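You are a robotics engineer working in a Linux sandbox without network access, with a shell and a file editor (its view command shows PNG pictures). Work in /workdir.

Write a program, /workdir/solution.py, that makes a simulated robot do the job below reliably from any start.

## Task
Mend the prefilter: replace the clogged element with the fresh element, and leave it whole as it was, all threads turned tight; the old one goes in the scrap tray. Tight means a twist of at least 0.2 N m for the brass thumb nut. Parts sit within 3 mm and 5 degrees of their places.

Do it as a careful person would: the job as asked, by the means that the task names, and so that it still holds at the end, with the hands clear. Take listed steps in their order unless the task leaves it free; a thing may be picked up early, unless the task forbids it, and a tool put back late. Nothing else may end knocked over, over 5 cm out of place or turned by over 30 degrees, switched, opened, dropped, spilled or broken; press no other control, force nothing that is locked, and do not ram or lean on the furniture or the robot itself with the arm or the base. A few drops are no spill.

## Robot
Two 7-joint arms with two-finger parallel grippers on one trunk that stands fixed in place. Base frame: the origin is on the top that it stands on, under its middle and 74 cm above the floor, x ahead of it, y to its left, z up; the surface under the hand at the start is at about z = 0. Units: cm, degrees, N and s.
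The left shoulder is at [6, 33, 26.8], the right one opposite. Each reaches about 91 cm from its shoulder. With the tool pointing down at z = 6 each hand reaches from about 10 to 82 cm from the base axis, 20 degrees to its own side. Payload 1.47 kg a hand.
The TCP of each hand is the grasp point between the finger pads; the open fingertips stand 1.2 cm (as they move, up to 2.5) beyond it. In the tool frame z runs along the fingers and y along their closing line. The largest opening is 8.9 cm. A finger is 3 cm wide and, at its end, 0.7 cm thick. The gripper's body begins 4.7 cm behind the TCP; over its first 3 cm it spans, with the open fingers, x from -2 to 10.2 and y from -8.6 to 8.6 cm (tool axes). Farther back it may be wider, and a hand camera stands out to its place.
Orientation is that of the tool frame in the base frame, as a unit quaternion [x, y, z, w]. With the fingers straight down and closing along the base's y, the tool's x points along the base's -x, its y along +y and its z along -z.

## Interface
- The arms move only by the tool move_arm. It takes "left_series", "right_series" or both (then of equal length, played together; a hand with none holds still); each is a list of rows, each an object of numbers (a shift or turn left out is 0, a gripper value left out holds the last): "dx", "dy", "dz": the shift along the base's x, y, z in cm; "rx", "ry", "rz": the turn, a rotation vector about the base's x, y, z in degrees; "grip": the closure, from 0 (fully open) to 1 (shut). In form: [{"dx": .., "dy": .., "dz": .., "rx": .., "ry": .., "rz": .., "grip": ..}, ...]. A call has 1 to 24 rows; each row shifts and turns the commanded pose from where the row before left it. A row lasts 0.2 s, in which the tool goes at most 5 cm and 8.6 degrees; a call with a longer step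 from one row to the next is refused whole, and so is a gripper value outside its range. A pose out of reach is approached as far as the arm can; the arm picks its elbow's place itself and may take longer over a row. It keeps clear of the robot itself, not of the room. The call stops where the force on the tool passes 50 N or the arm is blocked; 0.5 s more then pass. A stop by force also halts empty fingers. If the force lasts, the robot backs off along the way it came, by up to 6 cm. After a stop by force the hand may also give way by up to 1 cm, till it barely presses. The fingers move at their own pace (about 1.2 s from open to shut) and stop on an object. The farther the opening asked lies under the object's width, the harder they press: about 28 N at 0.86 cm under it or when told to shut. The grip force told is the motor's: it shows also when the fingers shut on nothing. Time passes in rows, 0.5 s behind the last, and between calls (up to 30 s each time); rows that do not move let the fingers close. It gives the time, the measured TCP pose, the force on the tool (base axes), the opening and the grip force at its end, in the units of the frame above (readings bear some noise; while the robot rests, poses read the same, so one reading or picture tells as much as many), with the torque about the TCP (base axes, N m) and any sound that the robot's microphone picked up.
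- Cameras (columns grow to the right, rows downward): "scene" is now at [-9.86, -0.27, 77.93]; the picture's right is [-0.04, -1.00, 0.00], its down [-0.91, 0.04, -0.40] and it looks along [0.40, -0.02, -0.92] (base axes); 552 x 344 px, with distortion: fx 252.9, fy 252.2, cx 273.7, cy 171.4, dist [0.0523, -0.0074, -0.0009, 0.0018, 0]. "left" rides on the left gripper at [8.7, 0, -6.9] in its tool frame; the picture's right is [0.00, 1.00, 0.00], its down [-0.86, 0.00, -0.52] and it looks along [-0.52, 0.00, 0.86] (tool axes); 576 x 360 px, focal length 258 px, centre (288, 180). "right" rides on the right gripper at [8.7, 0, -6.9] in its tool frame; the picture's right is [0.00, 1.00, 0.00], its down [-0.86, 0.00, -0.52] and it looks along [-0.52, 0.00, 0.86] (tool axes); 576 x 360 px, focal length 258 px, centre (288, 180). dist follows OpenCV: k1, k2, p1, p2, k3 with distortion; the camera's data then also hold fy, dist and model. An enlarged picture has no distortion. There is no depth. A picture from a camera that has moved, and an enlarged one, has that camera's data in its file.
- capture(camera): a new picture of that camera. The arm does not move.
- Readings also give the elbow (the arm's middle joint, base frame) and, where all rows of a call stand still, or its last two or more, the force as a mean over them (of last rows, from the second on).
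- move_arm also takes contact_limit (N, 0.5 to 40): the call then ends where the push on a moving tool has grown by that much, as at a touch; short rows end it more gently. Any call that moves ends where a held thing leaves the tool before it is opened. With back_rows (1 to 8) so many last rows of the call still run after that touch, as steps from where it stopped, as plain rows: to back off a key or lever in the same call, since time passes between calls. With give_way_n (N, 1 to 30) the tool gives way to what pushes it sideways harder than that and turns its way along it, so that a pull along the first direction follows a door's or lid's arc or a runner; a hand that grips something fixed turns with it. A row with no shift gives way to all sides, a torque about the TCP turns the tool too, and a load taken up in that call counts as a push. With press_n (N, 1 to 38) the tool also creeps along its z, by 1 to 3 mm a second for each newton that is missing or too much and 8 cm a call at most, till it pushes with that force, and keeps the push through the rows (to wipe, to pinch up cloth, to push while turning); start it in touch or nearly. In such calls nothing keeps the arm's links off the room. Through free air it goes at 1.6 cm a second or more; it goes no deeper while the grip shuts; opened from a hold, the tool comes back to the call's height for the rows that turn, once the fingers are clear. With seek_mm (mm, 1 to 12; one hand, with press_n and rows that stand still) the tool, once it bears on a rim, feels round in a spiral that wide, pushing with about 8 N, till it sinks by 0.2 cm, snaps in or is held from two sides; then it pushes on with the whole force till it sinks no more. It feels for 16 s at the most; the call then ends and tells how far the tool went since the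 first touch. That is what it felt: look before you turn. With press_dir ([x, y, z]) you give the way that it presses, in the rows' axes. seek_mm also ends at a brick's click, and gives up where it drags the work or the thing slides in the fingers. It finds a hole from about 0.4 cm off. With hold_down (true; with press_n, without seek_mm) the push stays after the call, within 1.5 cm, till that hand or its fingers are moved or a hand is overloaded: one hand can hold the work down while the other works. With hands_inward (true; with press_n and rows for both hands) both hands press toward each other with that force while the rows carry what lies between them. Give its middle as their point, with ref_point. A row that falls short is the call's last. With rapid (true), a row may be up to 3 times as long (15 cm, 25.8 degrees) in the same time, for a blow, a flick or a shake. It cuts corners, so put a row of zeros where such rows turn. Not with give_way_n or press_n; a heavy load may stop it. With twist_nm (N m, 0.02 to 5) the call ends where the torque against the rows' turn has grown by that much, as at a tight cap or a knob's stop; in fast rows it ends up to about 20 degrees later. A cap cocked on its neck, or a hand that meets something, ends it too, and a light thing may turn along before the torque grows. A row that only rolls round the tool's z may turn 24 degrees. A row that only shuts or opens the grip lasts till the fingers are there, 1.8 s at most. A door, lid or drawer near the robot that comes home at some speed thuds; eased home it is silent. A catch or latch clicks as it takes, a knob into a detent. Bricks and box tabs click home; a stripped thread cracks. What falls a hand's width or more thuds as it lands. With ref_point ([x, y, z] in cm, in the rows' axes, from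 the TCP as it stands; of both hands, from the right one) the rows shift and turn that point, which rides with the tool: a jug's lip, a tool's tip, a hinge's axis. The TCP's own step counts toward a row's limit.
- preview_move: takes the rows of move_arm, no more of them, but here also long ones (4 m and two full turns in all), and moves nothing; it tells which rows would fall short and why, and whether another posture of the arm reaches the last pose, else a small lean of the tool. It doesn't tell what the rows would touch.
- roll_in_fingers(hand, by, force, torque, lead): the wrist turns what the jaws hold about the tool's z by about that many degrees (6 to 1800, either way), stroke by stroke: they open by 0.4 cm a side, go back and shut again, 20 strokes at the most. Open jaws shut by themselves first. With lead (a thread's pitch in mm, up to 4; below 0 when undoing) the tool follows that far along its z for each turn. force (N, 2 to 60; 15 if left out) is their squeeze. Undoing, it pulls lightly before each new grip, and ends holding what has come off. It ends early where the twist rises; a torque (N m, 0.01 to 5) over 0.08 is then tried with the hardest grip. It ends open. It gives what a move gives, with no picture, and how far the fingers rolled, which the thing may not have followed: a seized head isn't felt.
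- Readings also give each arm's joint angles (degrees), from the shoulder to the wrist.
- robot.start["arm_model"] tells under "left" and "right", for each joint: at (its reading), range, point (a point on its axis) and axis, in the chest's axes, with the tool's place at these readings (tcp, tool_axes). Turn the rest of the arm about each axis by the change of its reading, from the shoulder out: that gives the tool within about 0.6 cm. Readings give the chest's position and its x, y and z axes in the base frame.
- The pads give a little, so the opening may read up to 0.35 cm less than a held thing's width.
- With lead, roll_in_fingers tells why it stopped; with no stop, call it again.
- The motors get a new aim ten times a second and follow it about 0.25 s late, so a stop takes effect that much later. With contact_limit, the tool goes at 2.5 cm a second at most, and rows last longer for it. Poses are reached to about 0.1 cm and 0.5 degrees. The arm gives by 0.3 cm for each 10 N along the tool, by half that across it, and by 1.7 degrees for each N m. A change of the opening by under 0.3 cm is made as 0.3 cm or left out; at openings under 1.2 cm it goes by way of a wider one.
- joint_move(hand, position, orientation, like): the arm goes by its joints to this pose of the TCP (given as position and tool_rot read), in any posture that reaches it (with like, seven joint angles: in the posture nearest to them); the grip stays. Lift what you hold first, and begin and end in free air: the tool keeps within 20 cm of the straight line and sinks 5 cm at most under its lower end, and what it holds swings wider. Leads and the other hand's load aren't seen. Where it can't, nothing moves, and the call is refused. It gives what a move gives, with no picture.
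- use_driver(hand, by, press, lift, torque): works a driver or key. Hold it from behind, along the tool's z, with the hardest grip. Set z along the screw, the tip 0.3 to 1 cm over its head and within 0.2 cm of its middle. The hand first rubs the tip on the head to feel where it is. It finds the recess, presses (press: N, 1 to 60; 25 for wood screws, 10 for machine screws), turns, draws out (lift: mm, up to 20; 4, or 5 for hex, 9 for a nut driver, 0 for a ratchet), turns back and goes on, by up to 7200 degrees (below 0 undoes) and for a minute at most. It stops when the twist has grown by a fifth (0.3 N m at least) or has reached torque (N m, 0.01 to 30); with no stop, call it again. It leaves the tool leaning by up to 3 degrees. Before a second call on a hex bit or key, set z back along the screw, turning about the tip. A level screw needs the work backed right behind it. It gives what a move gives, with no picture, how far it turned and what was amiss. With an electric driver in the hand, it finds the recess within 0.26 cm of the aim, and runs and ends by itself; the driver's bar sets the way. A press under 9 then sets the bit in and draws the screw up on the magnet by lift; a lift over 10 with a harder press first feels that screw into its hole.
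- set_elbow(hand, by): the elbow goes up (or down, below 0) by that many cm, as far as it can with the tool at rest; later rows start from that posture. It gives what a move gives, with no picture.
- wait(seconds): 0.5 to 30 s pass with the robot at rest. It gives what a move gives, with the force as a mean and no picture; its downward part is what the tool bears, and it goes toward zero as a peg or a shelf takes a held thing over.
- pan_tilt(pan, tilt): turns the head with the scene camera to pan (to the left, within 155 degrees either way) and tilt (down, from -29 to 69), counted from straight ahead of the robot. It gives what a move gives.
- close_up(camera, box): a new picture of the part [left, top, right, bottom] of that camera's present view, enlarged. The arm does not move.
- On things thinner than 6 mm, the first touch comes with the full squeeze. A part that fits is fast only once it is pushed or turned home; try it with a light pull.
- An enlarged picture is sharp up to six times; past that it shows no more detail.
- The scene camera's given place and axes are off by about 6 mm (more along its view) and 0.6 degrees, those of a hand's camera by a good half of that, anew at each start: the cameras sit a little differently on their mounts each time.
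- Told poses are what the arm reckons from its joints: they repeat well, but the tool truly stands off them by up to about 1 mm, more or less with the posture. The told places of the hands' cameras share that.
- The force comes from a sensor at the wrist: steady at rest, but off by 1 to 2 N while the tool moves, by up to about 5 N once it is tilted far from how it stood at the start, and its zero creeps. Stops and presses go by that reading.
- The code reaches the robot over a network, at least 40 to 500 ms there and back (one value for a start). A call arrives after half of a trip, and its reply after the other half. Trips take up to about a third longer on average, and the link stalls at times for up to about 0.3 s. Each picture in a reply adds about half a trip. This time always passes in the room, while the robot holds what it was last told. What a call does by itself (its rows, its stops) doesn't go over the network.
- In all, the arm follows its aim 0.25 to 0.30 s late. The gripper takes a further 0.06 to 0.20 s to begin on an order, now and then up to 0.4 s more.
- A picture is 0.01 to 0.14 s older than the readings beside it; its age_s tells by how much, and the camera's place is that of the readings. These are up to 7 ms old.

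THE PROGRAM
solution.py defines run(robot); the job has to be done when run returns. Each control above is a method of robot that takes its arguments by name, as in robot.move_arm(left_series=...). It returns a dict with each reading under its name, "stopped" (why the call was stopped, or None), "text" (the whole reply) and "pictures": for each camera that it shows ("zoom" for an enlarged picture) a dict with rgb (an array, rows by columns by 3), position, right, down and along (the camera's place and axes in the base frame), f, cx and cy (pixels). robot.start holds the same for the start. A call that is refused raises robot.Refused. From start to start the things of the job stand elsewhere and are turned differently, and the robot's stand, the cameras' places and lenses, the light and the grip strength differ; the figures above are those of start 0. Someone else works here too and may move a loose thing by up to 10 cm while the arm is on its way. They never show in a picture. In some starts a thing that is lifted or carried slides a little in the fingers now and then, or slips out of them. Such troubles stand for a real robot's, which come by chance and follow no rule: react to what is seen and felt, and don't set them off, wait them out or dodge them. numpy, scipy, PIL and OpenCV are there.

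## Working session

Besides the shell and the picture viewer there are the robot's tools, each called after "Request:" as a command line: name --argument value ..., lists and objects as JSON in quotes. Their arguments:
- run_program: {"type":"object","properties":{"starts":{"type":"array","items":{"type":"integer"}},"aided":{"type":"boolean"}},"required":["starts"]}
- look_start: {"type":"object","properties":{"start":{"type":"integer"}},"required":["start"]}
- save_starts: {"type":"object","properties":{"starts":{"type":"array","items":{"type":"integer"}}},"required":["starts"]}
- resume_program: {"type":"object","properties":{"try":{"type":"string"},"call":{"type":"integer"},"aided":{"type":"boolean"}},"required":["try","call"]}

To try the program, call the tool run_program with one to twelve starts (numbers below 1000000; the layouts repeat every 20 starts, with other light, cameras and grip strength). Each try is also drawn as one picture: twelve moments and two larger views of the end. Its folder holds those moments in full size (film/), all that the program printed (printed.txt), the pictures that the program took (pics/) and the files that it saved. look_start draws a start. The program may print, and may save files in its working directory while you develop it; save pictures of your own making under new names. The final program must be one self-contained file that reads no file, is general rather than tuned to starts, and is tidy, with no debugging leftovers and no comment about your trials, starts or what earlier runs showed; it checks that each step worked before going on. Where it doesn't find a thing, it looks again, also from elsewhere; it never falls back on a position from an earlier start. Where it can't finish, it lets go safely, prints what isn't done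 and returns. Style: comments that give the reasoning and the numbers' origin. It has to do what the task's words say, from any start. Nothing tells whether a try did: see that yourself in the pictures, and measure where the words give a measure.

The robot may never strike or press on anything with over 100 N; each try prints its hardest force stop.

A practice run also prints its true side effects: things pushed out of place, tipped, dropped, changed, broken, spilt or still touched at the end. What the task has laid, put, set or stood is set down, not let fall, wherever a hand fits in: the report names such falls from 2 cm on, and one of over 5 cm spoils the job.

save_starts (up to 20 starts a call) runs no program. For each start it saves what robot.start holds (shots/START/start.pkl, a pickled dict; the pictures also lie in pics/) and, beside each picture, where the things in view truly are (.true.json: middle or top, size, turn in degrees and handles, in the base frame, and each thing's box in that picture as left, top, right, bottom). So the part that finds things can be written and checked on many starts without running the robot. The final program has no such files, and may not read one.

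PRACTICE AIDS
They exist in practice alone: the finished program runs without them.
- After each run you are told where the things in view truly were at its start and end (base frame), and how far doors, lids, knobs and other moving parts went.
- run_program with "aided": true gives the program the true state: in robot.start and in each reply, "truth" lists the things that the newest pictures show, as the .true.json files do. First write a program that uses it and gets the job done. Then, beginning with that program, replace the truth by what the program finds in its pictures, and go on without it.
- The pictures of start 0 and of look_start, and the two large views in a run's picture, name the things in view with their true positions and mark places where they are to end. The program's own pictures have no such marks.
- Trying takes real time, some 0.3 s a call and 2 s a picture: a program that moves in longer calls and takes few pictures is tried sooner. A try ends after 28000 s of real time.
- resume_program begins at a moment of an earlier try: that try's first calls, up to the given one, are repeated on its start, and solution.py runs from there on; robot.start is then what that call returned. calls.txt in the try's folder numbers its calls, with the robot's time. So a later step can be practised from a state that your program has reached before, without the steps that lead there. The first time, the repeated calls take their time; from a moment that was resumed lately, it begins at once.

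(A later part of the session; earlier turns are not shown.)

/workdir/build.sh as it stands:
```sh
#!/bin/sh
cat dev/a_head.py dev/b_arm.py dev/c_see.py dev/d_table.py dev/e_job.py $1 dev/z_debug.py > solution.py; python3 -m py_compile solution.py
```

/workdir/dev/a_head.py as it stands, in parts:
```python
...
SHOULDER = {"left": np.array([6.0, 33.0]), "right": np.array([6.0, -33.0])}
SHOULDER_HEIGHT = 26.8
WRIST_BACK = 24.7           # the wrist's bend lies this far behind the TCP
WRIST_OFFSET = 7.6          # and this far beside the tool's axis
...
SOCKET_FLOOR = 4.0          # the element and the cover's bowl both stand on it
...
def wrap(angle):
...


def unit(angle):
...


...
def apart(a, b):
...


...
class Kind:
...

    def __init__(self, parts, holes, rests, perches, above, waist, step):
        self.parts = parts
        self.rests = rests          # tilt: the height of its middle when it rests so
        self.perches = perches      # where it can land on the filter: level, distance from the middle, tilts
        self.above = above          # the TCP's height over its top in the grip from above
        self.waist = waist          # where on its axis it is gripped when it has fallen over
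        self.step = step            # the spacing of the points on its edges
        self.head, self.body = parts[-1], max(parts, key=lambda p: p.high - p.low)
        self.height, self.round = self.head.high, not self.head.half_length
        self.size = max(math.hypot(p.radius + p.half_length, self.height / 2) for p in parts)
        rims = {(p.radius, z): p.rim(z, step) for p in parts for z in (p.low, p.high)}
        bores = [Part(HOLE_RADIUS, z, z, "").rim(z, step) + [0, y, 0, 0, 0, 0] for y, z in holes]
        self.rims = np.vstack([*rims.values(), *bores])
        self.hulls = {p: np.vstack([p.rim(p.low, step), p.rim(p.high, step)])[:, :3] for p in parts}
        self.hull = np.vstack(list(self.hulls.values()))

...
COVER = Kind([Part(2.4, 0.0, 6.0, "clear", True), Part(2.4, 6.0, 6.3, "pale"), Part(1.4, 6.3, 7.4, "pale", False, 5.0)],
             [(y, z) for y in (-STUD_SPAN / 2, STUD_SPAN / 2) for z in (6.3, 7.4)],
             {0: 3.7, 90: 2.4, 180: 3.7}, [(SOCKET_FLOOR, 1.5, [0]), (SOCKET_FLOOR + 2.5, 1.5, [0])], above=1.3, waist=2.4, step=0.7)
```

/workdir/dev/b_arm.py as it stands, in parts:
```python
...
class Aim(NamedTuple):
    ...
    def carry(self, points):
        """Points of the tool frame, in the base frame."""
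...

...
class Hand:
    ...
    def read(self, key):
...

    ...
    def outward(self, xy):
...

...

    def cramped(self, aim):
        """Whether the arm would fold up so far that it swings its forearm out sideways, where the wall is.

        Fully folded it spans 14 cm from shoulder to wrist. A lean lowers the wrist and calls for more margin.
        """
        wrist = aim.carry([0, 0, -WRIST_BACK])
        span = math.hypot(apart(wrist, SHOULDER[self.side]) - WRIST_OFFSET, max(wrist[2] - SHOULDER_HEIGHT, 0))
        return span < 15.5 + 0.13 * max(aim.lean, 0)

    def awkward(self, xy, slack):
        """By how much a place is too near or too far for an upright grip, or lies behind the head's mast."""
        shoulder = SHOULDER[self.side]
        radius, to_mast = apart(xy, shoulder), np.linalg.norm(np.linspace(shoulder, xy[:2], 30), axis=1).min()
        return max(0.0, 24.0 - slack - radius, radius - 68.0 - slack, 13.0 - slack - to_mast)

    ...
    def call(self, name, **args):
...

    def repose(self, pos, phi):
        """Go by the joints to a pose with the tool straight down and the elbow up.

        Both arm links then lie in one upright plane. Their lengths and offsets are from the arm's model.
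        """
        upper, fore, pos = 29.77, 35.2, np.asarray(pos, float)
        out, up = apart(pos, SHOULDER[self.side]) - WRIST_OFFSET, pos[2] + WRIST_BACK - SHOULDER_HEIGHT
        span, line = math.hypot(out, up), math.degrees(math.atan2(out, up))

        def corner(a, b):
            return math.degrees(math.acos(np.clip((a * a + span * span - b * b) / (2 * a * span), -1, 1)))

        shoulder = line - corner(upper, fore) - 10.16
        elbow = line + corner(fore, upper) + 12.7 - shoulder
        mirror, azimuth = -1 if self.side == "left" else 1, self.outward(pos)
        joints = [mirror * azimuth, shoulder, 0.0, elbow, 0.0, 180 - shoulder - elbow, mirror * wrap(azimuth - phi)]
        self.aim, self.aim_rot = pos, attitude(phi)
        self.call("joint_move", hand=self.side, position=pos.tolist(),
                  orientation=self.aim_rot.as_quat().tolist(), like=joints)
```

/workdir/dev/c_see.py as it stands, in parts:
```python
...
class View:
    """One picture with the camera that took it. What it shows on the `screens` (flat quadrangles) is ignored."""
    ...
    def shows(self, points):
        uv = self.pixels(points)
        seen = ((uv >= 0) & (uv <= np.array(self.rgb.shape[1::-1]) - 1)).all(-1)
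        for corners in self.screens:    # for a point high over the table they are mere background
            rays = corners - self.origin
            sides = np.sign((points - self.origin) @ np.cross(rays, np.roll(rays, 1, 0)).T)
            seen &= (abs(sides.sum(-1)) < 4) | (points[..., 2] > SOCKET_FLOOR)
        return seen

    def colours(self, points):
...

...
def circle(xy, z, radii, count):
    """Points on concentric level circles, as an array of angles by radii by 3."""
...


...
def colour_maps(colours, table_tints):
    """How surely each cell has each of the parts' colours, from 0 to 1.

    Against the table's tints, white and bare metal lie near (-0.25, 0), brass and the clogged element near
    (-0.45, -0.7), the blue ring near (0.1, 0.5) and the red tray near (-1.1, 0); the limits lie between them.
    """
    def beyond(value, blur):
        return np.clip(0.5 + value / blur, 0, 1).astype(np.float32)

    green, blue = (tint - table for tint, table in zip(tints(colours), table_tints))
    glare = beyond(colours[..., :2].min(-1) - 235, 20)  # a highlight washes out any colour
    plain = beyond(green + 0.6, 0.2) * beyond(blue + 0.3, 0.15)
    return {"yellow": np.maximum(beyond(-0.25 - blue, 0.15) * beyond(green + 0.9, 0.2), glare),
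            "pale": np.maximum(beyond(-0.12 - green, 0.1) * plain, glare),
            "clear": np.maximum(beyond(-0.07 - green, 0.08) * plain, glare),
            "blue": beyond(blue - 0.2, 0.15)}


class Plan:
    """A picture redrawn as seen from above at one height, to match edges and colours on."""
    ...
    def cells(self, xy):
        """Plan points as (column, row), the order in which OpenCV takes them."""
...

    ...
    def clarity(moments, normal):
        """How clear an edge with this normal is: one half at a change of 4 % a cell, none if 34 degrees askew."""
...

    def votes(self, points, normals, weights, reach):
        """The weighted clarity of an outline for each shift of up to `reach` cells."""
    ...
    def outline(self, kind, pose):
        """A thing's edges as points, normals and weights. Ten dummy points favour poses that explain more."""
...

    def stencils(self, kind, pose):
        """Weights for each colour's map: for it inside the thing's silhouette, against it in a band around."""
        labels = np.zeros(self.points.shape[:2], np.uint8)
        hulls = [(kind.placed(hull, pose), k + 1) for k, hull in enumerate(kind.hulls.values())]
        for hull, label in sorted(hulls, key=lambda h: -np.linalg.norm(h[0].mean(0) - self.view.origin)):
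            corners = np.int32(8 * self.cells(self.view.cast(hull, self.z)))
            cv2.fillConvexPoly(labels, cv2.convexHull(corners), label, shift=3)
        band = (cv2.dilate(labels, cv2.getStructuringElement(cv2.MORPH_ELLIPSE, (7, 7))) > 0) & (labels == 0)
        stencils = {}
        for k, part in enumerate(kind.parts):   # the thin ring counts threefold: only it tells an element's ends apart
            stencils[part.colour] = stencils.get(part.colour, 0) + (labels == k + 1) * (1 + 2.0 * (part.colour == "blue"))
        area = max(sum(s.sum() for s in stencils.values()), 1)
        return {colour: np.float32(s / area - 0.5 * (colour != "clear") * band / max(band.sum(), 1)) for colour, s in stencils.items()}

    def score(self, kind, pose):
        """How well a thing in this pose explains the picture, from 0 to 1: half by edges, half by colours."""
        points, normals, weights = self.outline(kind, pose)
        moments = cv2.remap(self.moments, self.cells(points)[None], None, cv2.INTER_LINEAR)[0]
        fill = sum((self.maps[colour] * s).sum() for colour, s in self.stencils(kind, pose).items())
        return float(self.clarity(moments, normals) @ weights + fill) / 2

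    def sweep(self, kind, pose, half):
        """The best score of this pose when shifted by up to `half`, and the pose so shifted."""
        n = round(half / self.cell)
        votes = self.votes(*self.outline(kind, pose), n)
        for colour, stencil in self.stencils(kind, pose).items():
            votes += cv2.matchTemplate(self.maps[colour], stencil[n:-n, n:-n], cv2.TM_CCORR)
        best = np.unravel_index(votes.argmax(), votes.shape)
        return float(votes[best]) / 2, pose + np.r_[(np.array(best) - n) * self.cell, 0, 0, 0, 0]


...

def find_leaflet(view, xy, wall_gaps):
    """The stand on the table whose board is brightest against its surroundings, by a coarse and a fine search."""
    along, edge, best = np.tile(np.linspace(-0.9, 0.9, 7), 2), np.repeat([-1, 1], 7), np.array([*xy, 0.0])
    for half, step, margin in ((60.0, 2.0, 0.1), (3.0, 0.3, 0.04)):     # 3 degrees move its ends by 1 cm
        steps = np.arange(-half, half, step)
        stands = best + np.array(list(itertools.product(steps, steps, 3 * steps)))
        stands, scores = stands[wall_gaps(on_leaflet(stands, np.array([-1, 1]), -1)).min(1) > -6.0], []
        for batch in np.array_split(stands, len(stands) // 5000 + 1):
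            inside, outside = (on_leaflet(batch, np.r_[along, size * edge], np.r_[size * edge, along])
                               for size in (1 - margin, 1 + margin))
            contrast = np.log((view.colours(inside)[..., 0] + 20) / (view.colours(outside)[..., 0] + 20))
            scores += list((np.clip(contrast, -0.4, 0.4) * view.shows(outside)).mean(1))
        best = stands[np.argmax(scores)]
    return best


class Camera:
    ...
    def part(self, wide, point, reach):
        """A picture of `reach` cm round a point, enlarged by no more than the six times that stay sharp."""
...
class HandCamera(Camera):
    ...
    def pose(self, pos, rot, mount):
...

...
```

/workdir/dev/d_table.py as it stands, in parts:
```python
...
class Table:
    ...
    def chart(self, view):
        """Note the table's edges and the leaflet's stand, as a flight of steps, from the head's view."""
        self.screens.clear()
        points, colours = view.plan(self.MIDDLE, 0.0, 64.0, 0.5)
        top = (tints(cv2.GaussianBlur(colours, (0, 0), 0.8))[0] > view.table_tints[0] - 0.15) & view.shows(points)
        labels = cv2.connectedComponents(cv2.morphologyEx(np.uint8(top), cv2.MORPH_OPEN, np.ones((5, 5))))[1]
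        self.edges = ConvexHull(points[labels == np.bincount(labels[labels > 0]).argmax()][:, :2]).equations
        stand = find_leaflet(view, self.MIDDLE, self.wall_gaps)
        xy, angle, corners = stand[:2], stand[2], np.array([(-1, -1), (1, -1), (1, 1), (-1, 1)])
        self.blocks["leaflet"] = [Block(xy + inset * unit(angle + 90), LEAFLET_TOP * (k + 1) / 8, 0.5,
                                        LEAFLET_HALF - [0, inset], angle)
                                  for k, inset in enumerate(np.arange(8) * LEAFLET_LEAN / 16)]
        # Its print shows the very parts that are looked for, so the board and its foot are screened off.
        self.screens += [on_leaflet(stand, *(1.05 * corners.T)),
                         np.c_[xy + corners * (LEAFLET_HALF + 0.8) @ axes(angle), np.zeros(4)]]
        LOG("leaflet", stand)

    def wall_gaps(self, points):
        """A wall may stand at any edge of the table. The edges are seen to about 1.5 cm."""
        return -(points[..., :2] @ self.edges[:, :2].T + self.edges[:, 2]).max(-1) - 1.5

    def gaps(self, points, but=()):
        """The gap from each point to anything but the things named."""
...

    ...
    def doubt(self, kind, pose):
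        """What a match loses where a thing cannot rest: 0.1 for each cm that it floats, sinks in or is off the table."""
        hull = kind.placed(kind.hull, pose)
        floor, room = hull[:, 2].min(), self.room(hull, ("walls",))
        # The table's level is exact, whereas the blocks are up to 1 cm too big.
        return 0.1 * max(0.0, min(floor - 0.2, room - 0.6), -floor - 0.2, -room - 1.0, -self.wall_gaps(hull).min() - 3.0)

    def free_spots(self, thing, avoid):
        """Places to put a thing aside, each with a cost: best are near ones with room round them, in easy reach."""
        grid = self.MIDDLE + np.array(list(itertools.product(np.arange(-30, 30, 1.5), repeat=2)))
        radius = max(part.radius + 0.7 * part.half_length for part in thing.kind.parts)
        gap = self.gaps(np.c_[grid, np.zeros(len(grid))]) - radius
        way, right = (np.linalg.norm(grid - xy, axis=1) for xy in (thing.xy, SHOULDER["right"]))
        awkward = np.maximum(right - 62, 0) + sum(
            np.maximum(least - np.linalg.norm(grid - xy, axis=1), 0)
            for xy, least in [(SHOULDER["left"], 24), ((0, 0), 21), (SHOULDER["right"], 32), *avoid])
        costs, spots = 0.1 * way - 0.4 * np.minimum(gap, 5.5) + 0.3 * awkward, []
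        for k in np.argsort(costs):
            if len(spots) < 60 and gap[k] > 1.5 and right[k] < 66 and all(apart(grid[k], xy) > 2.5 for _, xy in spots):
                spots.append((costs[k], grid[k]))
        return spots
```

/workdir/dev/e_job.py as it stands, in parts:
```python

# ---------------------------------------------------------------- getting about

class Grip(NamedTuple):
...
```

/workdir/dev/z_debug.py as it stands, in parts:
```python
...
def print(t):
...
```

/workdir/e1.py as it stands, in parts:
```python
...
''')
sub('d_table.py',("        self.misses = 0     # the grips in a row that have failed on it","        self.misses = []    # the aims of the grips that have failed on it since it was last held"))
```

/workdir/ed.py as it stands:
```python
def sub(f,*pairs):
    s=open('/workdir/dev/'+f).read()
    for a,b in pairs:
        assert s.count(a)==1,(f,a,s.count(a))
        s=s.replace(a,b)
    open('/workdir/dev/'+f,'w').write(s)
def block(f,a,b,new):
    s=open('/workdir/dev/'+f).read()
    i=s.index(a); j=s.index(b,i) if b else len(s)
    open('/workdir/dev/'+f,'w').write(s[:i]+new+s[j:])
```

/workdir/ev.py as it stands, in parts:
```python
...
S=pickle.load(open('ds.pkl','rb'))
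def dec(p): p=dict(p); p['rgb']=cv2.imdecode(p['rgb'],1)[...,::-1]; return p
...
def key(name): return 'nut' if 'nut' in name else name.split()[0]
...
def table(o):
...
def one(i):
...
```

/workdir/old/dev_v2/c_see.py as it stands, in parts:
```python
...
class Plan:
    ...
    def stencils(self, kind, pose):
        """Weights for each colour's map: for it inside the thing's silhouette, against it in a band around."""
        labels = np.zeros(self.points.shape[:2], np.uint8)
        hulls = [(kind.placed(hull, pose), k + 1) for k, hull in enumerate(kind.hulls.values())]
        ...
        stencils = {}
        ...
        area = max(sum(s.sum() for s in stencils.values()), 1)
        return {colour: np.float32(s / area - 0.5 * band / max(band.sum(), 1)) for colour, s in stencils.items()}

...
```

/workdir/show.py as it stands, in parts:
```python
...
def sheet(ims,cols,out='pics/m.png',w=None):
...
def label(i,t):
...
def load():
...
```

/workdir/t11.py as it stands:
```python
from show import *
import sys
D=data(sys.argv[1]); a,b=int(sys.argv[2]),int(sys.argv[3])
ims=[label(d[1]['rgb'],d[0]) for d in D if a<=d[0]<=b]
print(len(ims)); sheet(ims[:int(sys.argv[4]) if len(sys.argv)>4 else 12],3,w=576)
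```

```bash
cd /workdir && cat > t13.py <<'E'
import sys; sys.argv=['x','cover']
from ev import *
R=pickle.load(open('ev.pkl','rb'))
good=[r for r in R if r[3]<.7 and abs(abs(r[2][4])-r[4]['tilt'])<20]; bad=sorted([r for r in R if not any(r is g for g in good)],key=lambda r:-r[1])[:6]
ims=[]
for r in sorted(good,key=lambda r:r[1])[:11]+bad:
    o=S[r[0]]; T=table(o); pose=r[2]; txt=f"{r[1]:.2f} d{T.doubt(COVER,pose):.2f} t{pose[4]:.0f} z{pose[2]:.1f}"
    for p in o['views']:
        v=View(dec(p),T.screens); P=Plan(v,pose,pose[2],3+1.4*COVER.size,COVER.step/3)
        pts,no,w=P.outline(COVER,pose); m=cv2.remap(P.moments,P.cells(pts)[None],None,cv2.INTER_LINEAR)[0]; cl=P.clarity(m,no)
        st=P.stencils(COVER,pose)
        txt+=f" | e{cl@w:.2f} "+' '.join(f"{c} {(P.maps[c]*np.maximum(s,0)).sum():.2f}/{np.maximum(s,0).sum():.2f} {(P.maps[c]*np.minimum(s,0)).sum():.2f}" for c,s in st.items())
        im=cv2.resize(np.uint8(v.colours(P.points)),None,fx=2,fy=2)
        for c,k in zip(P.cells(pts),cl): cv2.circle(im,tuple(np.int32(2*c+.5).tolist()),1,(int(255*(1-k)),int(255*k),0),-1)
        ims.append(label(im,f"{r[1]:.2f}"))
    print(txt)
sheet(ims,8)
E
python3 t13.py
```

```text
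0.49 d0.00 t89 z2.2 | e0.39 clear 0.53/0.61 0.00 pale 0.27/0.39 -0.05 | e0.39 clear 0.26/0.46 0.00 pale 0.22/0.54 -0.06
0.50 d0.00 t2 z3.6 | e0.31 clear 0.04/0.16 0.00 pale 0.20/0.84 -0.00 | e0.67 clear 0.00/0.11 0.00 pale 0.82/0.89 -0.03
0.55 d0.00 t89 z2.2 | e0.41 clear 0.49/0.58 0.00 pale 0.25/0.42 -0.01 | e0.35 clear 0.51/0.62 0.00 pale 0.25/0.38 -0.02
0.57 d0.00 t1 z7.7 | e0.56 clear 0.04/0.05 0.00 pale 0.91/0.95 -0.21 | e0.43 clear 0.22/0.23 0.00 pale 0.74/0.77 -0.43
0.59 d0.00 t89 z2.3 | e0.37 clear 0.52/0.59 0.00 pale 0.27/0.41 -0.14 | e0.55 clear 0.56/0.62 0.00 pale 0.33/0.38 -0.15
0.59 d0.00 t89 z2.3 | e0.56 clear 0.56/0.64 0.00 pale 0.33/0.36 -0.14 | e0.39 clear 0.50/0.58 0.00 pale 0.26/0.42 -0.12
0.60 d0.00 t2 z8.0 | e0.43 clear 0.14/0.14 0.00 pale 0.79/0.86 -0.24 | e0.52 clear 0.09/0.10 0.00 pale 0.87/0.90 -0.21
0.61 d0.00 t1 z3.6 | e0.67 clear 0.01/0.14 0.00 pale 0.78/0.86 -0.07 | e0.46 clear 0.03/0.15 0.00 pale 0.58/0.85 -0.02
0.62 d0.00 t0 z7.7 | e0.59 clear 0.09/0.09 0.00 pale 0.82/0.91 -0.16 | e0.49 clear 0.20/0.23 0.00 pale 0.74/0.77 -0.28
0.63 d0.00 t-1 z7.7 | e0.53 clear 0.13/0.14 0.00 pale 0.82/0.86 -0.25 | e0.56 clear 0.13/0.14 0.00 pale 0.80/0.86 -0.21
0.64 d0.00 t0 z7.7 | e0.58 clear 0.16/0.17 0.00 pale 0.80/0.83 -0.19 | e0.58 clear 0.14/0.14 0.00 pale 0.80/0.86 -0.33
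0.47 d0.00 t90 z5.1 | e0.22 clear 0.50/0.57 0.00 pale 0.33/0.43 -0.24 | e0.35 clear 0.55/0.57 0.00 pale 0.33/0.43 -0.22
0.46 d0.00 t182 z5.1 | e0.30 clear 0.69/0.72 0.00 pale 0.06/0.28 -0.16 | e0.36 clear 0.55/0.75 0.00 pale 0.23/0.25 -0.19
0.45 d0.00 t92 z3.0 | e0.31 clear 0.60/0.61 0.00 pale 0.33/0.39 -0.26 | e0.22 clear 0.57/0.61 0.00 pale 0.34/0.39 -0.32
0.44 d0.00 t180 z4.2 | e0.35 clear 0.58/0.70 0.00 pale 0.16/0.30 -0.19 | e0.31 clear 0.67/0.81 0.00 pale 0.00/0.19 -0.15
0.44 d0.00 t92 z4.1 | e0.25 clear 0.55/0.60 0.00 pale 0.32/0.40 -0.29 | e0.30 clear 0.47/0.61 0.00 pale 0.33/0.39 -0.21
0.43 d0.00 t92 z3.0 | e0.41 clear 0.60/0.64 0.00 pale 0.33/0.36 -0.31 | e0.26 clear 0.34/0.55 0.00 pale 0.42/0.45 -0.30
```

View /workdir/pics/m.png

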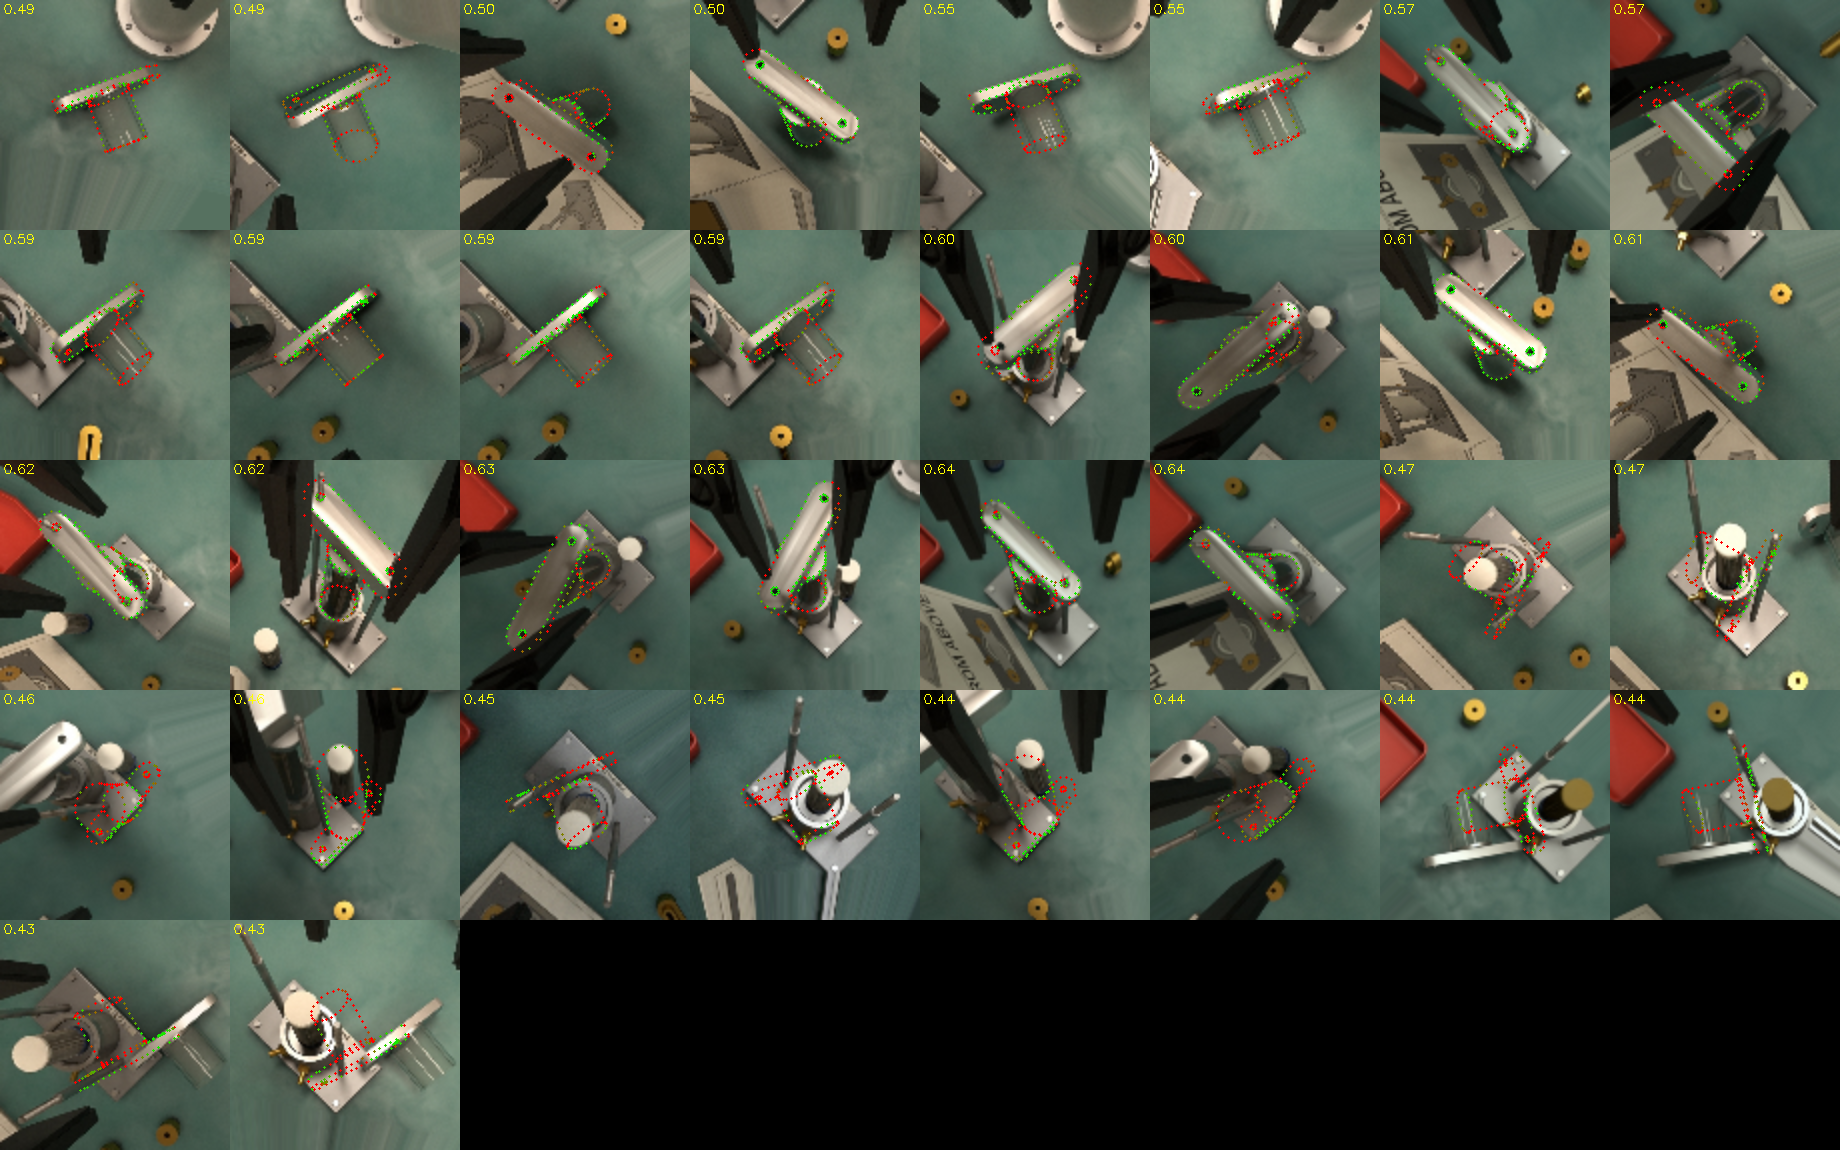

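```bash
cd /workdir && python3 - <<'E'
from ed import *
sub('c_see.py',('0.5 * (colour != "clear") * band','0.5 * band'),("(points[..., 2] > SOCKET_FLOOR)","(points[..., 2] > 3.0)"))
E
python3 ev.py cover
```

```text
106
TRUE 0.00/0.68t90 0.40/0.57z8 0.47/0.59t10z8 0.48/0.56t90 0.49/0.58t90 0.51/0.64z8 0.51/0.63z8 0.51/0.63z8 0.51/0.51t90 0.57/0.69 0.58/0.70 0.63/0.74 0.64/0.73 0.64/0.72t180 0.68/0.78 0.69/0.77 0.70/0.78 0.71/0.78 0.72/0.80
junk 13 025_start3 230 0.37/0.56 [ 46.5  16.2   3.7 145.   -4.7   0. ] ([47.8, 17.3, 3.7], 0) lead [45.9, 12.0, 2.4, 312.5, 90.0]
junk 174 026_start19 206 0.35/0.46 [29.9 13.9  7.2 40.2  0.   0. ] ([30.1, 14.0, 8.1], 10) lead [36.1, 16.7, 3.7, 42.6, 180.0]
junk 485 030_start3 448 0.27/0.50 [ 18.   25.6   3.6  35.5 180.6   0. ] ([20.0, 26.2, 2.4], 90) lead [13.93, 23.57]
junk 362 030_start15 839 0.26/0.45 [ 26.5  12.8   4.1 135.6  94.1   1.2] ([43.6, -18.4, 2.4], 90) lead [29.93, 15.17]
junk 312 030_start15 405 0.26/0.48 [23.8  8.2  9.8 90.   0.   0. ] ([43.6, -18.4, 2.4], 90) lead [28.83, 3.0]
junk 359 030_start15 816 0.26/0.42 [ 25.1   8.8  10.1 151.5   0.    0. ] ([43.6, -18.4, 2.4], 90) lead [21.37, 12.1]
junk 337 030_start15 639 0.26/0.47 [ 23.5   6.3   8.1 137.3   0.    0. ] ([43.6, -18.4, 2.4], 90) lead [17.17, 5.33]
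junk 363 030_start15 845 0.26/0.50 [ 28.9  10.1   4.1 317.2  90.5  -1.7] ([43.6, -18.4, 2.4], 90) lead [30.4, 12.37]
junk 424 030_start15 1330 0.26/0.44 [ 25.1   5.4   9.5 137.3   0.    0. ] ([43.6, -18.4, 2.4], 90) lead [17.87, 3.93]
junk 321 030_start15 470 0.25/0.51 [ 28.5  10.    4.2 314.9  92.3   0. ] ([43.6, -18.4, 2.4], 90) lead [29.7, 9.33]
junk 500 030_start3 581 0.25/0.46 [ 32.2  13.4   4.1 313.6  90.6   0.5] ([20.0, 26.2, 2.4], 90) lead [32.97, 12.6]
junk 175 026_start19 212 0.25/0.48 [ 27.7  20.1   4.4 131.4  -3.5   0. ] ([30.1, 14.0, 8.1], 10) lead [31.4, 22.0, 7.7, 61.5, 180.0]
```

```bash
cd /workdir && for k in nut fresh clogged; do python3 ev.py $k | head -8; done
```

```text
73
TRUE 0.30/0.00z12 0.33/0.39z12 0.35/0.00z12 0.40/0.29z12 0.48/0.33z12 0.58/0.29z12 0.59/0.24z12 0.63/0.34z12 0.64/0.64t90 0.72/0.72t50 0.75/0.75t90 0.77/0.77t90 0.77/0.26z12 0.78/0.78z12 0.79/0.55z12 0.79/0.79t180 0.79/0.79 0.81/0.81 0.81/0.81 0.81/0.81 0.81/0.81 0.81/0.81 0.81/0.81 0.81/0.82 0.81/0.82 0.82/0.82 0.82/0.82
junk 301 030_start15 127 0.60/0.76 [ 26.5  10.6  12.6 261.6  90.    0. ] ([26.4, 10.1, 12.3], 0) lead [23.8, 5.23]
junk 133 026_start16 785 0.34/0.29 [ 27.9   5.7   4.4 300.   90.    0. ] ([26.4, 10.1, 12.3], 0) lead [26.4, 5.8, 1.3, 255.0, 90.0]
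junk 193 029_start1 112 0.31/0.30 [31.8  8.1  4.8 65.1 90.   0. ] ([29.9, 13.6, 12.3], 0) lead [28.0, 8.5]
junk 136 026_start16 814 0.30/0.38 [31.3  2.3  1.3 -5.5 50.   0. ] ([26.4, 10.1, 12.3], 0) lead [31.4, 2.3, 0.9, 0.0, 0.0]
junk 167 026_start16 1210 0.30/0.39 [31.4  1.4  1.2 50.5 50.   0. ] ([26.4, 10.1, 12.3], 0) lead [31.2, 1.4, 1.1, 30.0, 50.0]
junk 197 029_start1 163 0.29/0.23 [ 22.9   5.4   4.2 216.6  90.    0. ] ([29.9, 13.6, 12.3], 0) lead [21.39, 5.54]
38
TRUE 0.62/0.62z6 0.63/0.63z7 0.63/0.63z6 0.63/0.63z7 0.64/0.64z6 0.65/0.65z7 0.65/0.65z6 0.71/0.71 0.71/0.71t89 0.72/0.76 0.72/0.72t89 0.74/0.75t89 0.74/0.74 0.75/0.75t89 0.75/0.75t89 0.77/0.77 0.78/0.77 0.78/0.77 0.79/0.78 0.79/0.78 0.80/0.79 0.80/0.80
junk 241 030_start10 499 0.82/0.82 [14.2  6.   2.5 -5.8  0.   0. ] None lead [13.94, 5.85]
junk 242 030_start10 533 0.82/0.82 [14.5  3.   2.6 -7.1  0.   0. ] None lead [14.5, 3.0]
junk 239 030_start10 458 0.81/0.81 [17.3 11.3  2.5  0.   0.   0. ] None lead [16.85, 11.16]
junk 235 030_start10 355 0.81/0.81 [12.9 10.4  2.6  1.5  0.   0. ] None lead [13.0, 10.5]
junk 234 030_start10 322 0.80/0.80 [11.2 10.3  2.6  5.8  0.   0. ] None lead [10.8, 10.0]
junk 248 030_start10 636 0.78/0.78 [26.6 25.5  2.6 -7.3  0.   0. ] None lead [26.5, 25.5]
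20
TRUE 0.70/0.70t67 0.71/0.71t89 0.71/0.71t67 0.72/0.72 0.72/0.72t66 0.72/0.72 0.73/0.72 0.73/0.72t89 0.73/0.73 0.74/0.74t89 0.74/0.74t89 0.74/0.74t89 0.74/0.75t89 0.75/0.75t89 0.78/0.78t180 0.79/0.79t180
junk 231 030_start10 267 0.73/0.73 [33.6 17.2  6.5  1.5  0.   0. ] None lead [33.71, 17.35]
junk 233 030_start10 316 0.71/0.71 [24.4 -4.4  2.9 -1.4  1.4  0. ] None lead [24.4, -4.5]
junk 230 030_start10 252 0.00/0.00 [29.8  7.2  2.5  0.   0.   0. ] None lead [29.79, 7.22]
junk 304 030_start15 278 0.00/0.00 [ 15.8 -11.2   2.5   0.    0.    0. ] ([23.2, -7.6, 1.6], 89) lead [15.75, -11.17]
```

```bash
cd /workdir && cat > ev2.py <<'E'
from ev import *
def cross(a):
    i,name=a; o=S[i]; keep=o['name']; o['name']=name
    r=one(i); o['name']=keep; return r
if __name__=='__main__':
  for name in sys.argv[1:]:
    idx=[];seen={}
    for i,o in enumerate(S):
        if key(o['name'])==key(name) or 'tray' not in o['st'] or not o['truth']: continue
        k=(o['run'],tuple(np.round(np.array(o['lead'][:2])/4)))
        seen[k]=seen.get(k,0)+1
        if seen[k]<=1: idx.append(i)
    idx=idx[::2]
    with mp.Pool(2) as P: R=P.map(cross,[(i,name) for i in idx],chunksize=4)
    print(name,len(idx))
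    for r in sorted([r for r in R if r[3]>1.5],key=lambda r:-r[1])[:6]: o=S[r[0]]; print(f"  junk {r[0]} {o['run']} {o['call']} {o['name']} {r[1]:.2f}",r[2].round(1),r[4] and (r[4]['centre'],r[4]['tilt']))
E
time python3 ev2.py "fresh element" "first nut" "clogged element" cover
```

```text
fresh element 77
  junk 180 026_start19 311 clogged element 0.71 [ 26.6  -0.8   2.5   7.1 180.    0. ] ([27.4, 19.3, 2.5], 0)
  junk 215 029_start10 318 clogged element 0.43 [25.7 -1.   2.1 35.4 90.   0. ] ([11.3, 10.2, 2.5], 0)
  junk 306 030_start15 322 clogged element 0.43 [ 14.  -15.4   1.8  20.7  90.    0. ] ([19.3, 12.0, 2.5], 0)
  junk 64 026_start15 248 clogged element 0.43 [ 14.6 -11.8   2.   53.2  90.    0. ] ([23.2, 20.8, 2.5], 0)
  junk 363 030_start15 845 cover 0.42 [27.5 12.1  4.   5.8  5.8  0. ] ([23.0, 6.8, 6.5], 0)
  junk 288 030_start12 124 second nut 0.42 [30.1 15.9  3.   7.1  0.   0. ] ([12.1, 1.3, 2.5], 0)
first nut 61
  junk 215 029_start10 318 clogged element 0.56 [27.1 -0.1  2.5 36.6 90.   0. ] ([20.5, 9.0, 0.9], 0)
  junk 306 030_start15 322 clogged element 0.51 [ 15.4 -14.5   2.   24.9  87.5   0. ] ([37.1, 16.5, 0.9], 180)
  junk 464 030_start3 206 clogged element 0.50 [20.7 -7.2  3.7 38.4 90.   0. ] ([41.7, 12.0, 0.9], 0)
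  junk 63 026_start15 220 clogged element 0.49 [  8.9  11.9   0.9 230.1  50.4   0. ] ([27.9, 22.6, 0.9], 0)
  junk 212 029_start10 285 clogged element 0.48 [ 26.7  -3.4   1.8 124.3  71.1   0. ] ([20.5, 9.0, 0.9], 0)
  junk 180 026_start19 311 clogged element 0.45 [ 27.1  -0.5   0.8 182.5  50.    0. ] ([34.2, 1.7, 0.9], 0)
clogged element 78
  junk 474 030_start3 356 cover 0.48 [26.5 10.3  6.6  0.   0.   0. ] ([17.0, -11.2, 2.0], 89)
  junk 81 026_start16 103 first nut 0.46 [32.7  2.2  2.6  0.   0.   0. ] ([23.0, 6.7, 6.5], 0)
  junk 9 025_start3 178 fresh element 0.45 [32.1  0.3  2.5 -5.8  0.   0. ] ([17.6, -11.4, 2.9], 0)
  junk 110 026_start16 507 first nut 0.45 [32.7  2.3  2.6 -4.4  0.   0. ] None
  junk 494 030_start3 536 cover 0.43 [26.5 10.3  6.6  5.8  0.   0. ] ([17.0, -11.2, 2.0], 89)
  junk 471 030_start3 335 cover 0.43 [26.5 10.2  6.6  0.2  0.   0. ] ([17.0, -11.2, 2.0], 89)
cover 48
  junk 88 026_start16 194 first nut 0.32 [ 19.1   3.2   1.7 134.9  86.5  -2.3] ([23.0, 6.7, 7.7], 0)
  junk 85 026_start16 158 first nut 0.31 [ 18.6   4.3   4.1 131.4  88.8  -1.2] ([23.0, 6.7, 7.7], 0)
  junk 467 030_start3 277 fresh element 0.30 [27.2 11.1  4.  64.  90.  -2.3] ([29.5, 25.5, 3.7], 0)
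  junk 51 026_start13 182 fresh element 0.30 [ 35.7  14.9   2.5 206.5  88.2   2.3] ([41.6, -9.1, 3.7], 0)
  junk 289 030_start12 148 second nut 0.30 [  9.8   1.    2.4 167.5  90.   -1.8] ([26.5, 10.3, 7.7], 0)
  junk 81 026_start16 103 first nut 0.29 [ 33.8   2.2   3.9 110.6 180.    0. ] ([23.0, 6.7, 7.7], 0)
real	1m49.239s
user	3m25.430s
sys	0m5.136s
```

```bash
cd /workdir && awk '$1>=374 && $1<=400' runs/030_start15/log.txt | grep -vE "hardest" | cut -c1-200 | head -24; python3 t11.py 030_start15 377 398 9
```

```text
 375  704.8 go_over 0 ([23.00 6.73 12.70] 45.11 0.00) z 25.56 2
 376  707.0 INJECT [34.08 -20.92 22.96] 0.13
 377  708.5 TROUBLE it slipped out of the fingers
 379  709.8 go_over 0 ([31.67 -17.73 20.79] 127.00 0.00) z 20.79 2
 382  711.2 go_over 0 ([25.89 -23.34 20.79] -53.00 0.00) z 20.79 2
 385  718.2   guesses cover [34.08 -20.92] 3.48 ((0.25 [37.60 -21.20 2.40 42.60 90.00]) (0.24 [37.60 -18.80 2.40 317.20 90.00]) (0.23 [37.10 -20.70 2.40 331.40 90.00]))
 385  718.2   guesses cover [34.08 -20.92] 3.48 ((0.21 [37.30 -19.30 2.40 52.10 90.00]) (0.17 [37.60 -17.40 2.40 28.40 90.00]) (0.16 [37.60 -21.20 2.40 75.80 90.00]))
 385  718.2 examine cover right 0.00 [34.08 -20.92 3.70 0.00 0.00 0.00] (TRUE (43.60 -18.40 2.40) -50.00 90) ()
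 391  725.6   guesses cover [45.40 -18.71] 5.00 ((0.44 [49.40 -19.20 2.40 312.50 90.00]) (0.42 [49.40 -21.00 3.70 118.40 0.00]) (0.41 [47.70 -21.00 3.70 137.30 0.00]))
 392  725.6   guesses cover [24.46 3.91] 5.00 ((0.53 [20.20 6.30 8.90 132.60 90.00]) (0.53 [28.80 3.00 6.40 317.20 90.00]) (0.53 [27.40 3.20 8.90 317.20 90.00]))
 393  725.6   guesses cover [12.28 -16.22] 5.00 ((0.25 [14.60 -16.20 2.40 307.70 90.00]) (0.25 [16.50 -14.10 2.40 42.60 90.00]) (0.19 [9.50 -11.60 3.70 132.60 0.00]))
 394  725.6 go_over 0 ([24.17 6.75 20.79] 7.00 0.00) z 20.79 2
 397  732.0 go_over 0 ([17.79 9.46 20.79] 127.00 0.00) z 20.79 2
 399  736.3   guesses cover [20.20 6.26] 3.48 ((0.53 [25.10 6.80 10.20 108.90 180.00]) (0.52 [25.80 6.80 10.20 156.20 180.00]) (0.51 [24.60 12.80 10.20 56.80 180.00]))
 399  736.3   guesses cover [20.20 6.26] 3.48 ((0.57 [21.40 8.10 6.40 137.30 90.00]) (0.53 [28.80 0.70 7.70 33.10 0.00]) (0.51 [20.70 8.60 7.70 151.50 180.00]))
 399  736.3 examine cover right 0.45 [25.55 11.65 12.43 63.79 184.65 0.00] (TRUE (43.60 -18.40 2.40) -50.00 90) ((0.43 179) (0.40 181) (0.39 180) (0.38 182) (0.37 180) (0.35 1) (0.31 90))
 400  736.3 go_over 0 ([26.43 6.19 20.79] 127.00 0.00) z 20.79 2
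7
```

View /workdir/pics/m.png

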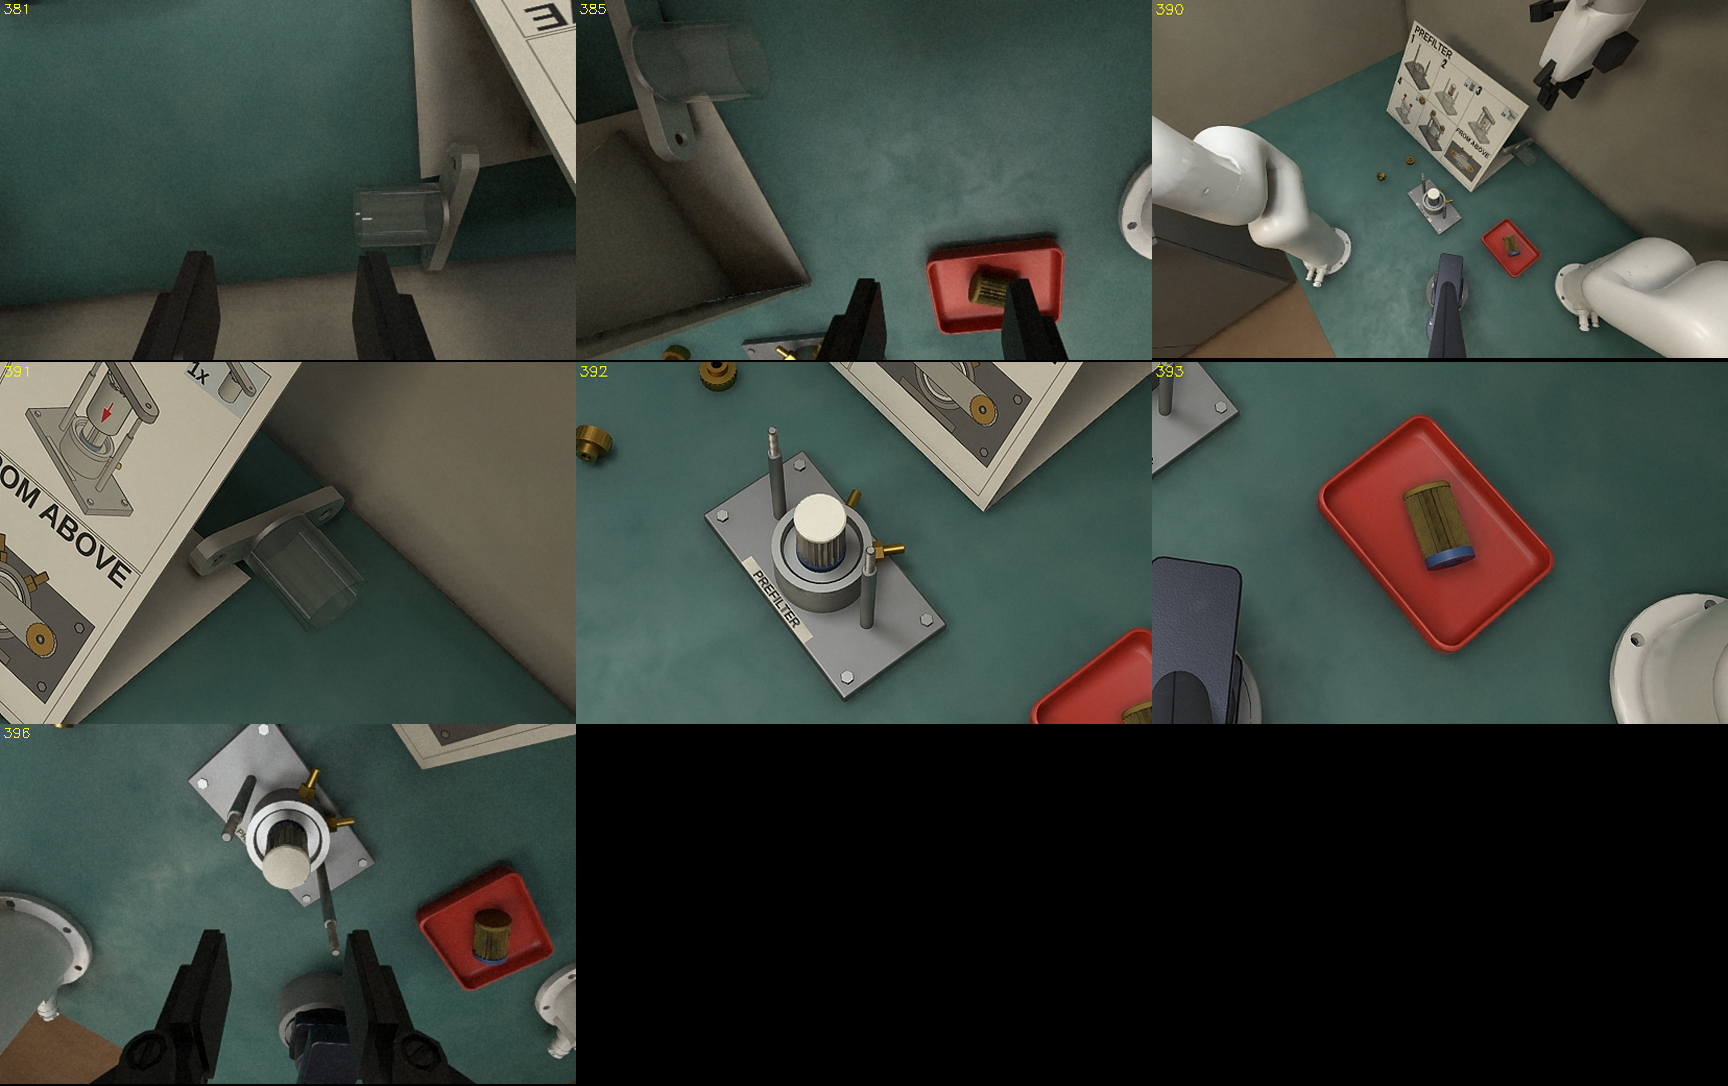

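```bash
cd /workdir && python3 - <<'E'
from ed import *
sub('a_head.py',
("def __init__(self, parts, holes, rests, perches, above, waist, step):","def __init__(self, parts, holes, rests, perches, above, waist, step, chance=0.5):"),
("        self.step = step            # the spacing of the points on its edges\n",
 "        self.step = step            # the spacing of the points on its edges\n        self.chance = chance        # the best score that other things reach when they are taken for it\n"),
("above=1.3, waist=2.4, step=0.7)","above=1.3, waist=2.4, step=0.7, chance=0.37)"),
("WRIST_BACK = 24.7 ","UPPER_ARM, FOREARM = 29.77, 35.2\nWRIST_BACK = 24.7 "))
sub('c_see.py',
('''        """How well a thing in this pose explains the picture, from 0 to 1: half by edges, half by colours."""''',
 '''        """How much better than by chance a thing in this pose explains the picture: half by edges, half by colours."""'''),
("return float(self.clarity(moments, normals) @ weights + fill) / 2","return float(self.clarity(moments, normals) @ weights + fill) / 2 - kind.chance"),
("return float(votes[best]) / 2, pose","return float(votes[best]) / 2 - kind.chance, pose"),
("def find_leaflet(view, xy, wall_gaps):","def find_leaflet(view, xy, edge_gaps):"),
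("stands[wall_gaps(","stands[edge_gaps("),
("(-0.45, -0.7), the blue ring near (0.1, 0.5) and the red tray near (-1.1, 0); the limits lie between them.",
 "(-0.45, -0.7), the blue ring near (0.1, 0.5), the red tray near (-1.1, 0) and the table seen through the\n    clear bowl near (-0.15, 0); the limits lie between them."))
block('b_arm.py','    def cramped(self, aim):','    def awkward(','''    def posture(self, aim):
        """The arm's usual posture for a pose: the elbow is up, and both links lie in one upright plane.

        Gives that plane's bearing, the span from shoulder to wrist, and each link's angle from the upright.
        """
        wrist = aim.carry([0, 0, -WRIST_BACK])
        out, up = apart(wrist, SHOULDER[self.side]) - WRIST_OFFSET, max(wrist[2] - SHOULDER_HEIGHT, 0.0)
        span, line = math.hypot(out, up), math.degrees(math.atan2(out, up))

        def corner(a, b):
            return math.degrees(math.acos(np.clip((a * a + span * span - b * b) / (2 * a * span), -1, 1)))

        return self.outward(wrist), span, line - corner(UPPER_ARM, FOREARM), line + corner(FOREARM, UPPER_ARM)

    def cramped(self, aim, wall_gaps):
        """Whether the elbow, some 6 cm thick, would come near a wall.

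        It leans back as the hand comes in. And as the arm folds up fully, to a span of 14 cm, it swings out
        sideways; a lean lowers the wrist and calls for more margin against that.
        """
        plane, span, upper, _ = self.posture(aim)
        elbow = SHOULDER[self.side] + UPPER_ARM * math.sin(math.radians(upper)) * unit(plane)
        return span < 15.5 + 0.13 * max(aim.lean, 0) or wall_gaps(elbow) < 10.0

''')
block('b_arm.py','    def repose(self, pos, phi):',None,'''    def repose(self, aim):
        """Go by the joints to an upright pose in the usual posture. The joints' offsets are from the arm's model."""
        plane, _, upper, fore = self.posture(aim)
        mirror, shoulder, wrist = -1 if self.side == "left" else 1, upper - 10.16, 167.3 - fore
        joints = [mirror * plane, shoulder, 0.0, 180 - shoulder - wrist, 0.0, wrist, mirror * wrap(plane - aim.phi)]
        self.aim, self.aim_rot = aim.pos, aim.rot
        self.call("joint_move", hand=self.side, position=aim.pos.tolist(),
                  orientation=aim.rot.as_quat().tolist(), like=joints)

''')
sub('b_arm.py',("13.0 - slack - to_mast","10.0 - slack - to_mast"))
sub('d_table.py',
("stand = find_leaflet(view, self.MIDDLE, self.wall_gaps)","stand = find_leaflet(view, self.MIDDLE, self.edge_gaps)"),
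('''    def wall_gaps(self, points):
        """A wall may stand at any edge of the table. The edges are seen to about 1.5 cm."""
        return -(points[..., :2] @ self.edges[:, :2].T + self.edges[:, 2]).max(-1) - 1.5
''','''    def edge_gaps(self, points, facing=-1.0):
        """The gap to the table's edges, or to those that face ahead by that much. They are seen to about 1.5 cm."""
        edges = self.edges[self.edges[:, 0] >= facing]
        return -(points[..., :2] @ edges[:, :2].T + edges[:, 2]).max(-1) - 1.5

    def wall_gaps(self, points):
        """Walls stand behind the table's far edges."""
        return self.edge_gaps(points, 0.3)
'''),
("-self.wall_gaps(hull).min() - 3.0)","-self.edge_gaps(hull).min() - 3.0)"))
block('d_table.py','    def free_spots(',None,'''    def free_spots(self, thing, avoid, awkward):
        """Places to put a thing aside, each with a cost: best are near ones with room round them, in easy reach."""
        grid = self.MIDDLE + np.array(list(itertools.product(np.arange(-30, 30, 1.5), repeat=2)))
        radius = max(part.radius + 0.7 * part.half_length for part in thing.kind.parts)
        gap, edge = self.gaps(np.c_[grid, np.zeros(len(grid))]) - radius, self.edge_gaps(grid)
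        way, right = (np.linalg.norm(grid - xy, axis=1) for xy in (thing.xy, SHOULDER["right"]))
        unease = np.maximum(right - 62, 0) + np.maximum(15 - edge, 0) + sum(
            np.maximum(least - np.linalg.norm(grid - xy, axis=1), 0)
            for xy, least in [(SHOULDER["left"], 24), ((0, 0), 21), (SHOULDER["right"], 32), *avoid])
        costs, spots = 0.1 * way - 0.4 * np.minimum(gap, 5.5) + 0.3 * unease, []
        for k in np.argsort(costs):
            if (len(spots) < 60 and gap[k] > 1.5 and edge[k] > 6 and not awkward(grid[k], -2.0)
                    and all(apart(grid[k], xy) > 2.5 for _, xy in spots)):
                spots.append((costs[k], grid[k]))
        return spots


# ---------------------------------------------------------------- getting about
'''+open('dev/d_table.py').read().split('# ---------------------------------------------------------------- getting about\n')[1] if 'getting about' in open('dev/d_table.py').read() else None) if False else None
E
grep -n "getting about" dev/*.py; grep -n "repose\|cramped\|free_spots" dev/*.py
```

```text
dev/e_job.py:2:# ---------------------------------------------------------------- getting about
dev/b_arm.py:80:    def cramped(self, aim, wall_gaps):
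dev/b_arm.py:177:    def repose(self, aim):
dev/d_table.py:129:    def free_spots(self, thing, avoid):
dev/e_job.py:43:        return (max(0.0, 3.0 - self.table.room(aim.carry(shape), but)) + 10.0 * hand.cramped(aim) + 0.3 * stretch
dev/e_job.py:61:                    and not any(hand.cramped(aim) for aim in [goal, *(aim.at_height(z) for aim in passed[1:])])
dev/e_job.py:97:            self.left.repose(aim.pos, aim.phi)
dev/e_job.py:109:            self.right.repose(aside.pos, aside.phi)
dev/e_job.py:116:                hand.repose(aim.pos, aim.phi)
dev/e_job.py:222:        hand.repose(hand.aim, outward + 60)
dev/e_job.py:469:        hand.repose(hand.aim, hand.pose.phi)
dev/e_job.py:474:        self.put_down(self.table.free_spots(self.load, avoid), 0.0, "aside")
dev/p1.py:7:        h.move(at((22, -4), 20), 60); h.repose(h.aim, 60); say("reposed")
dev/p3.py:11:                h.move(Aim(at(xy, 28), out)); h.repose(h.aim, out)
```

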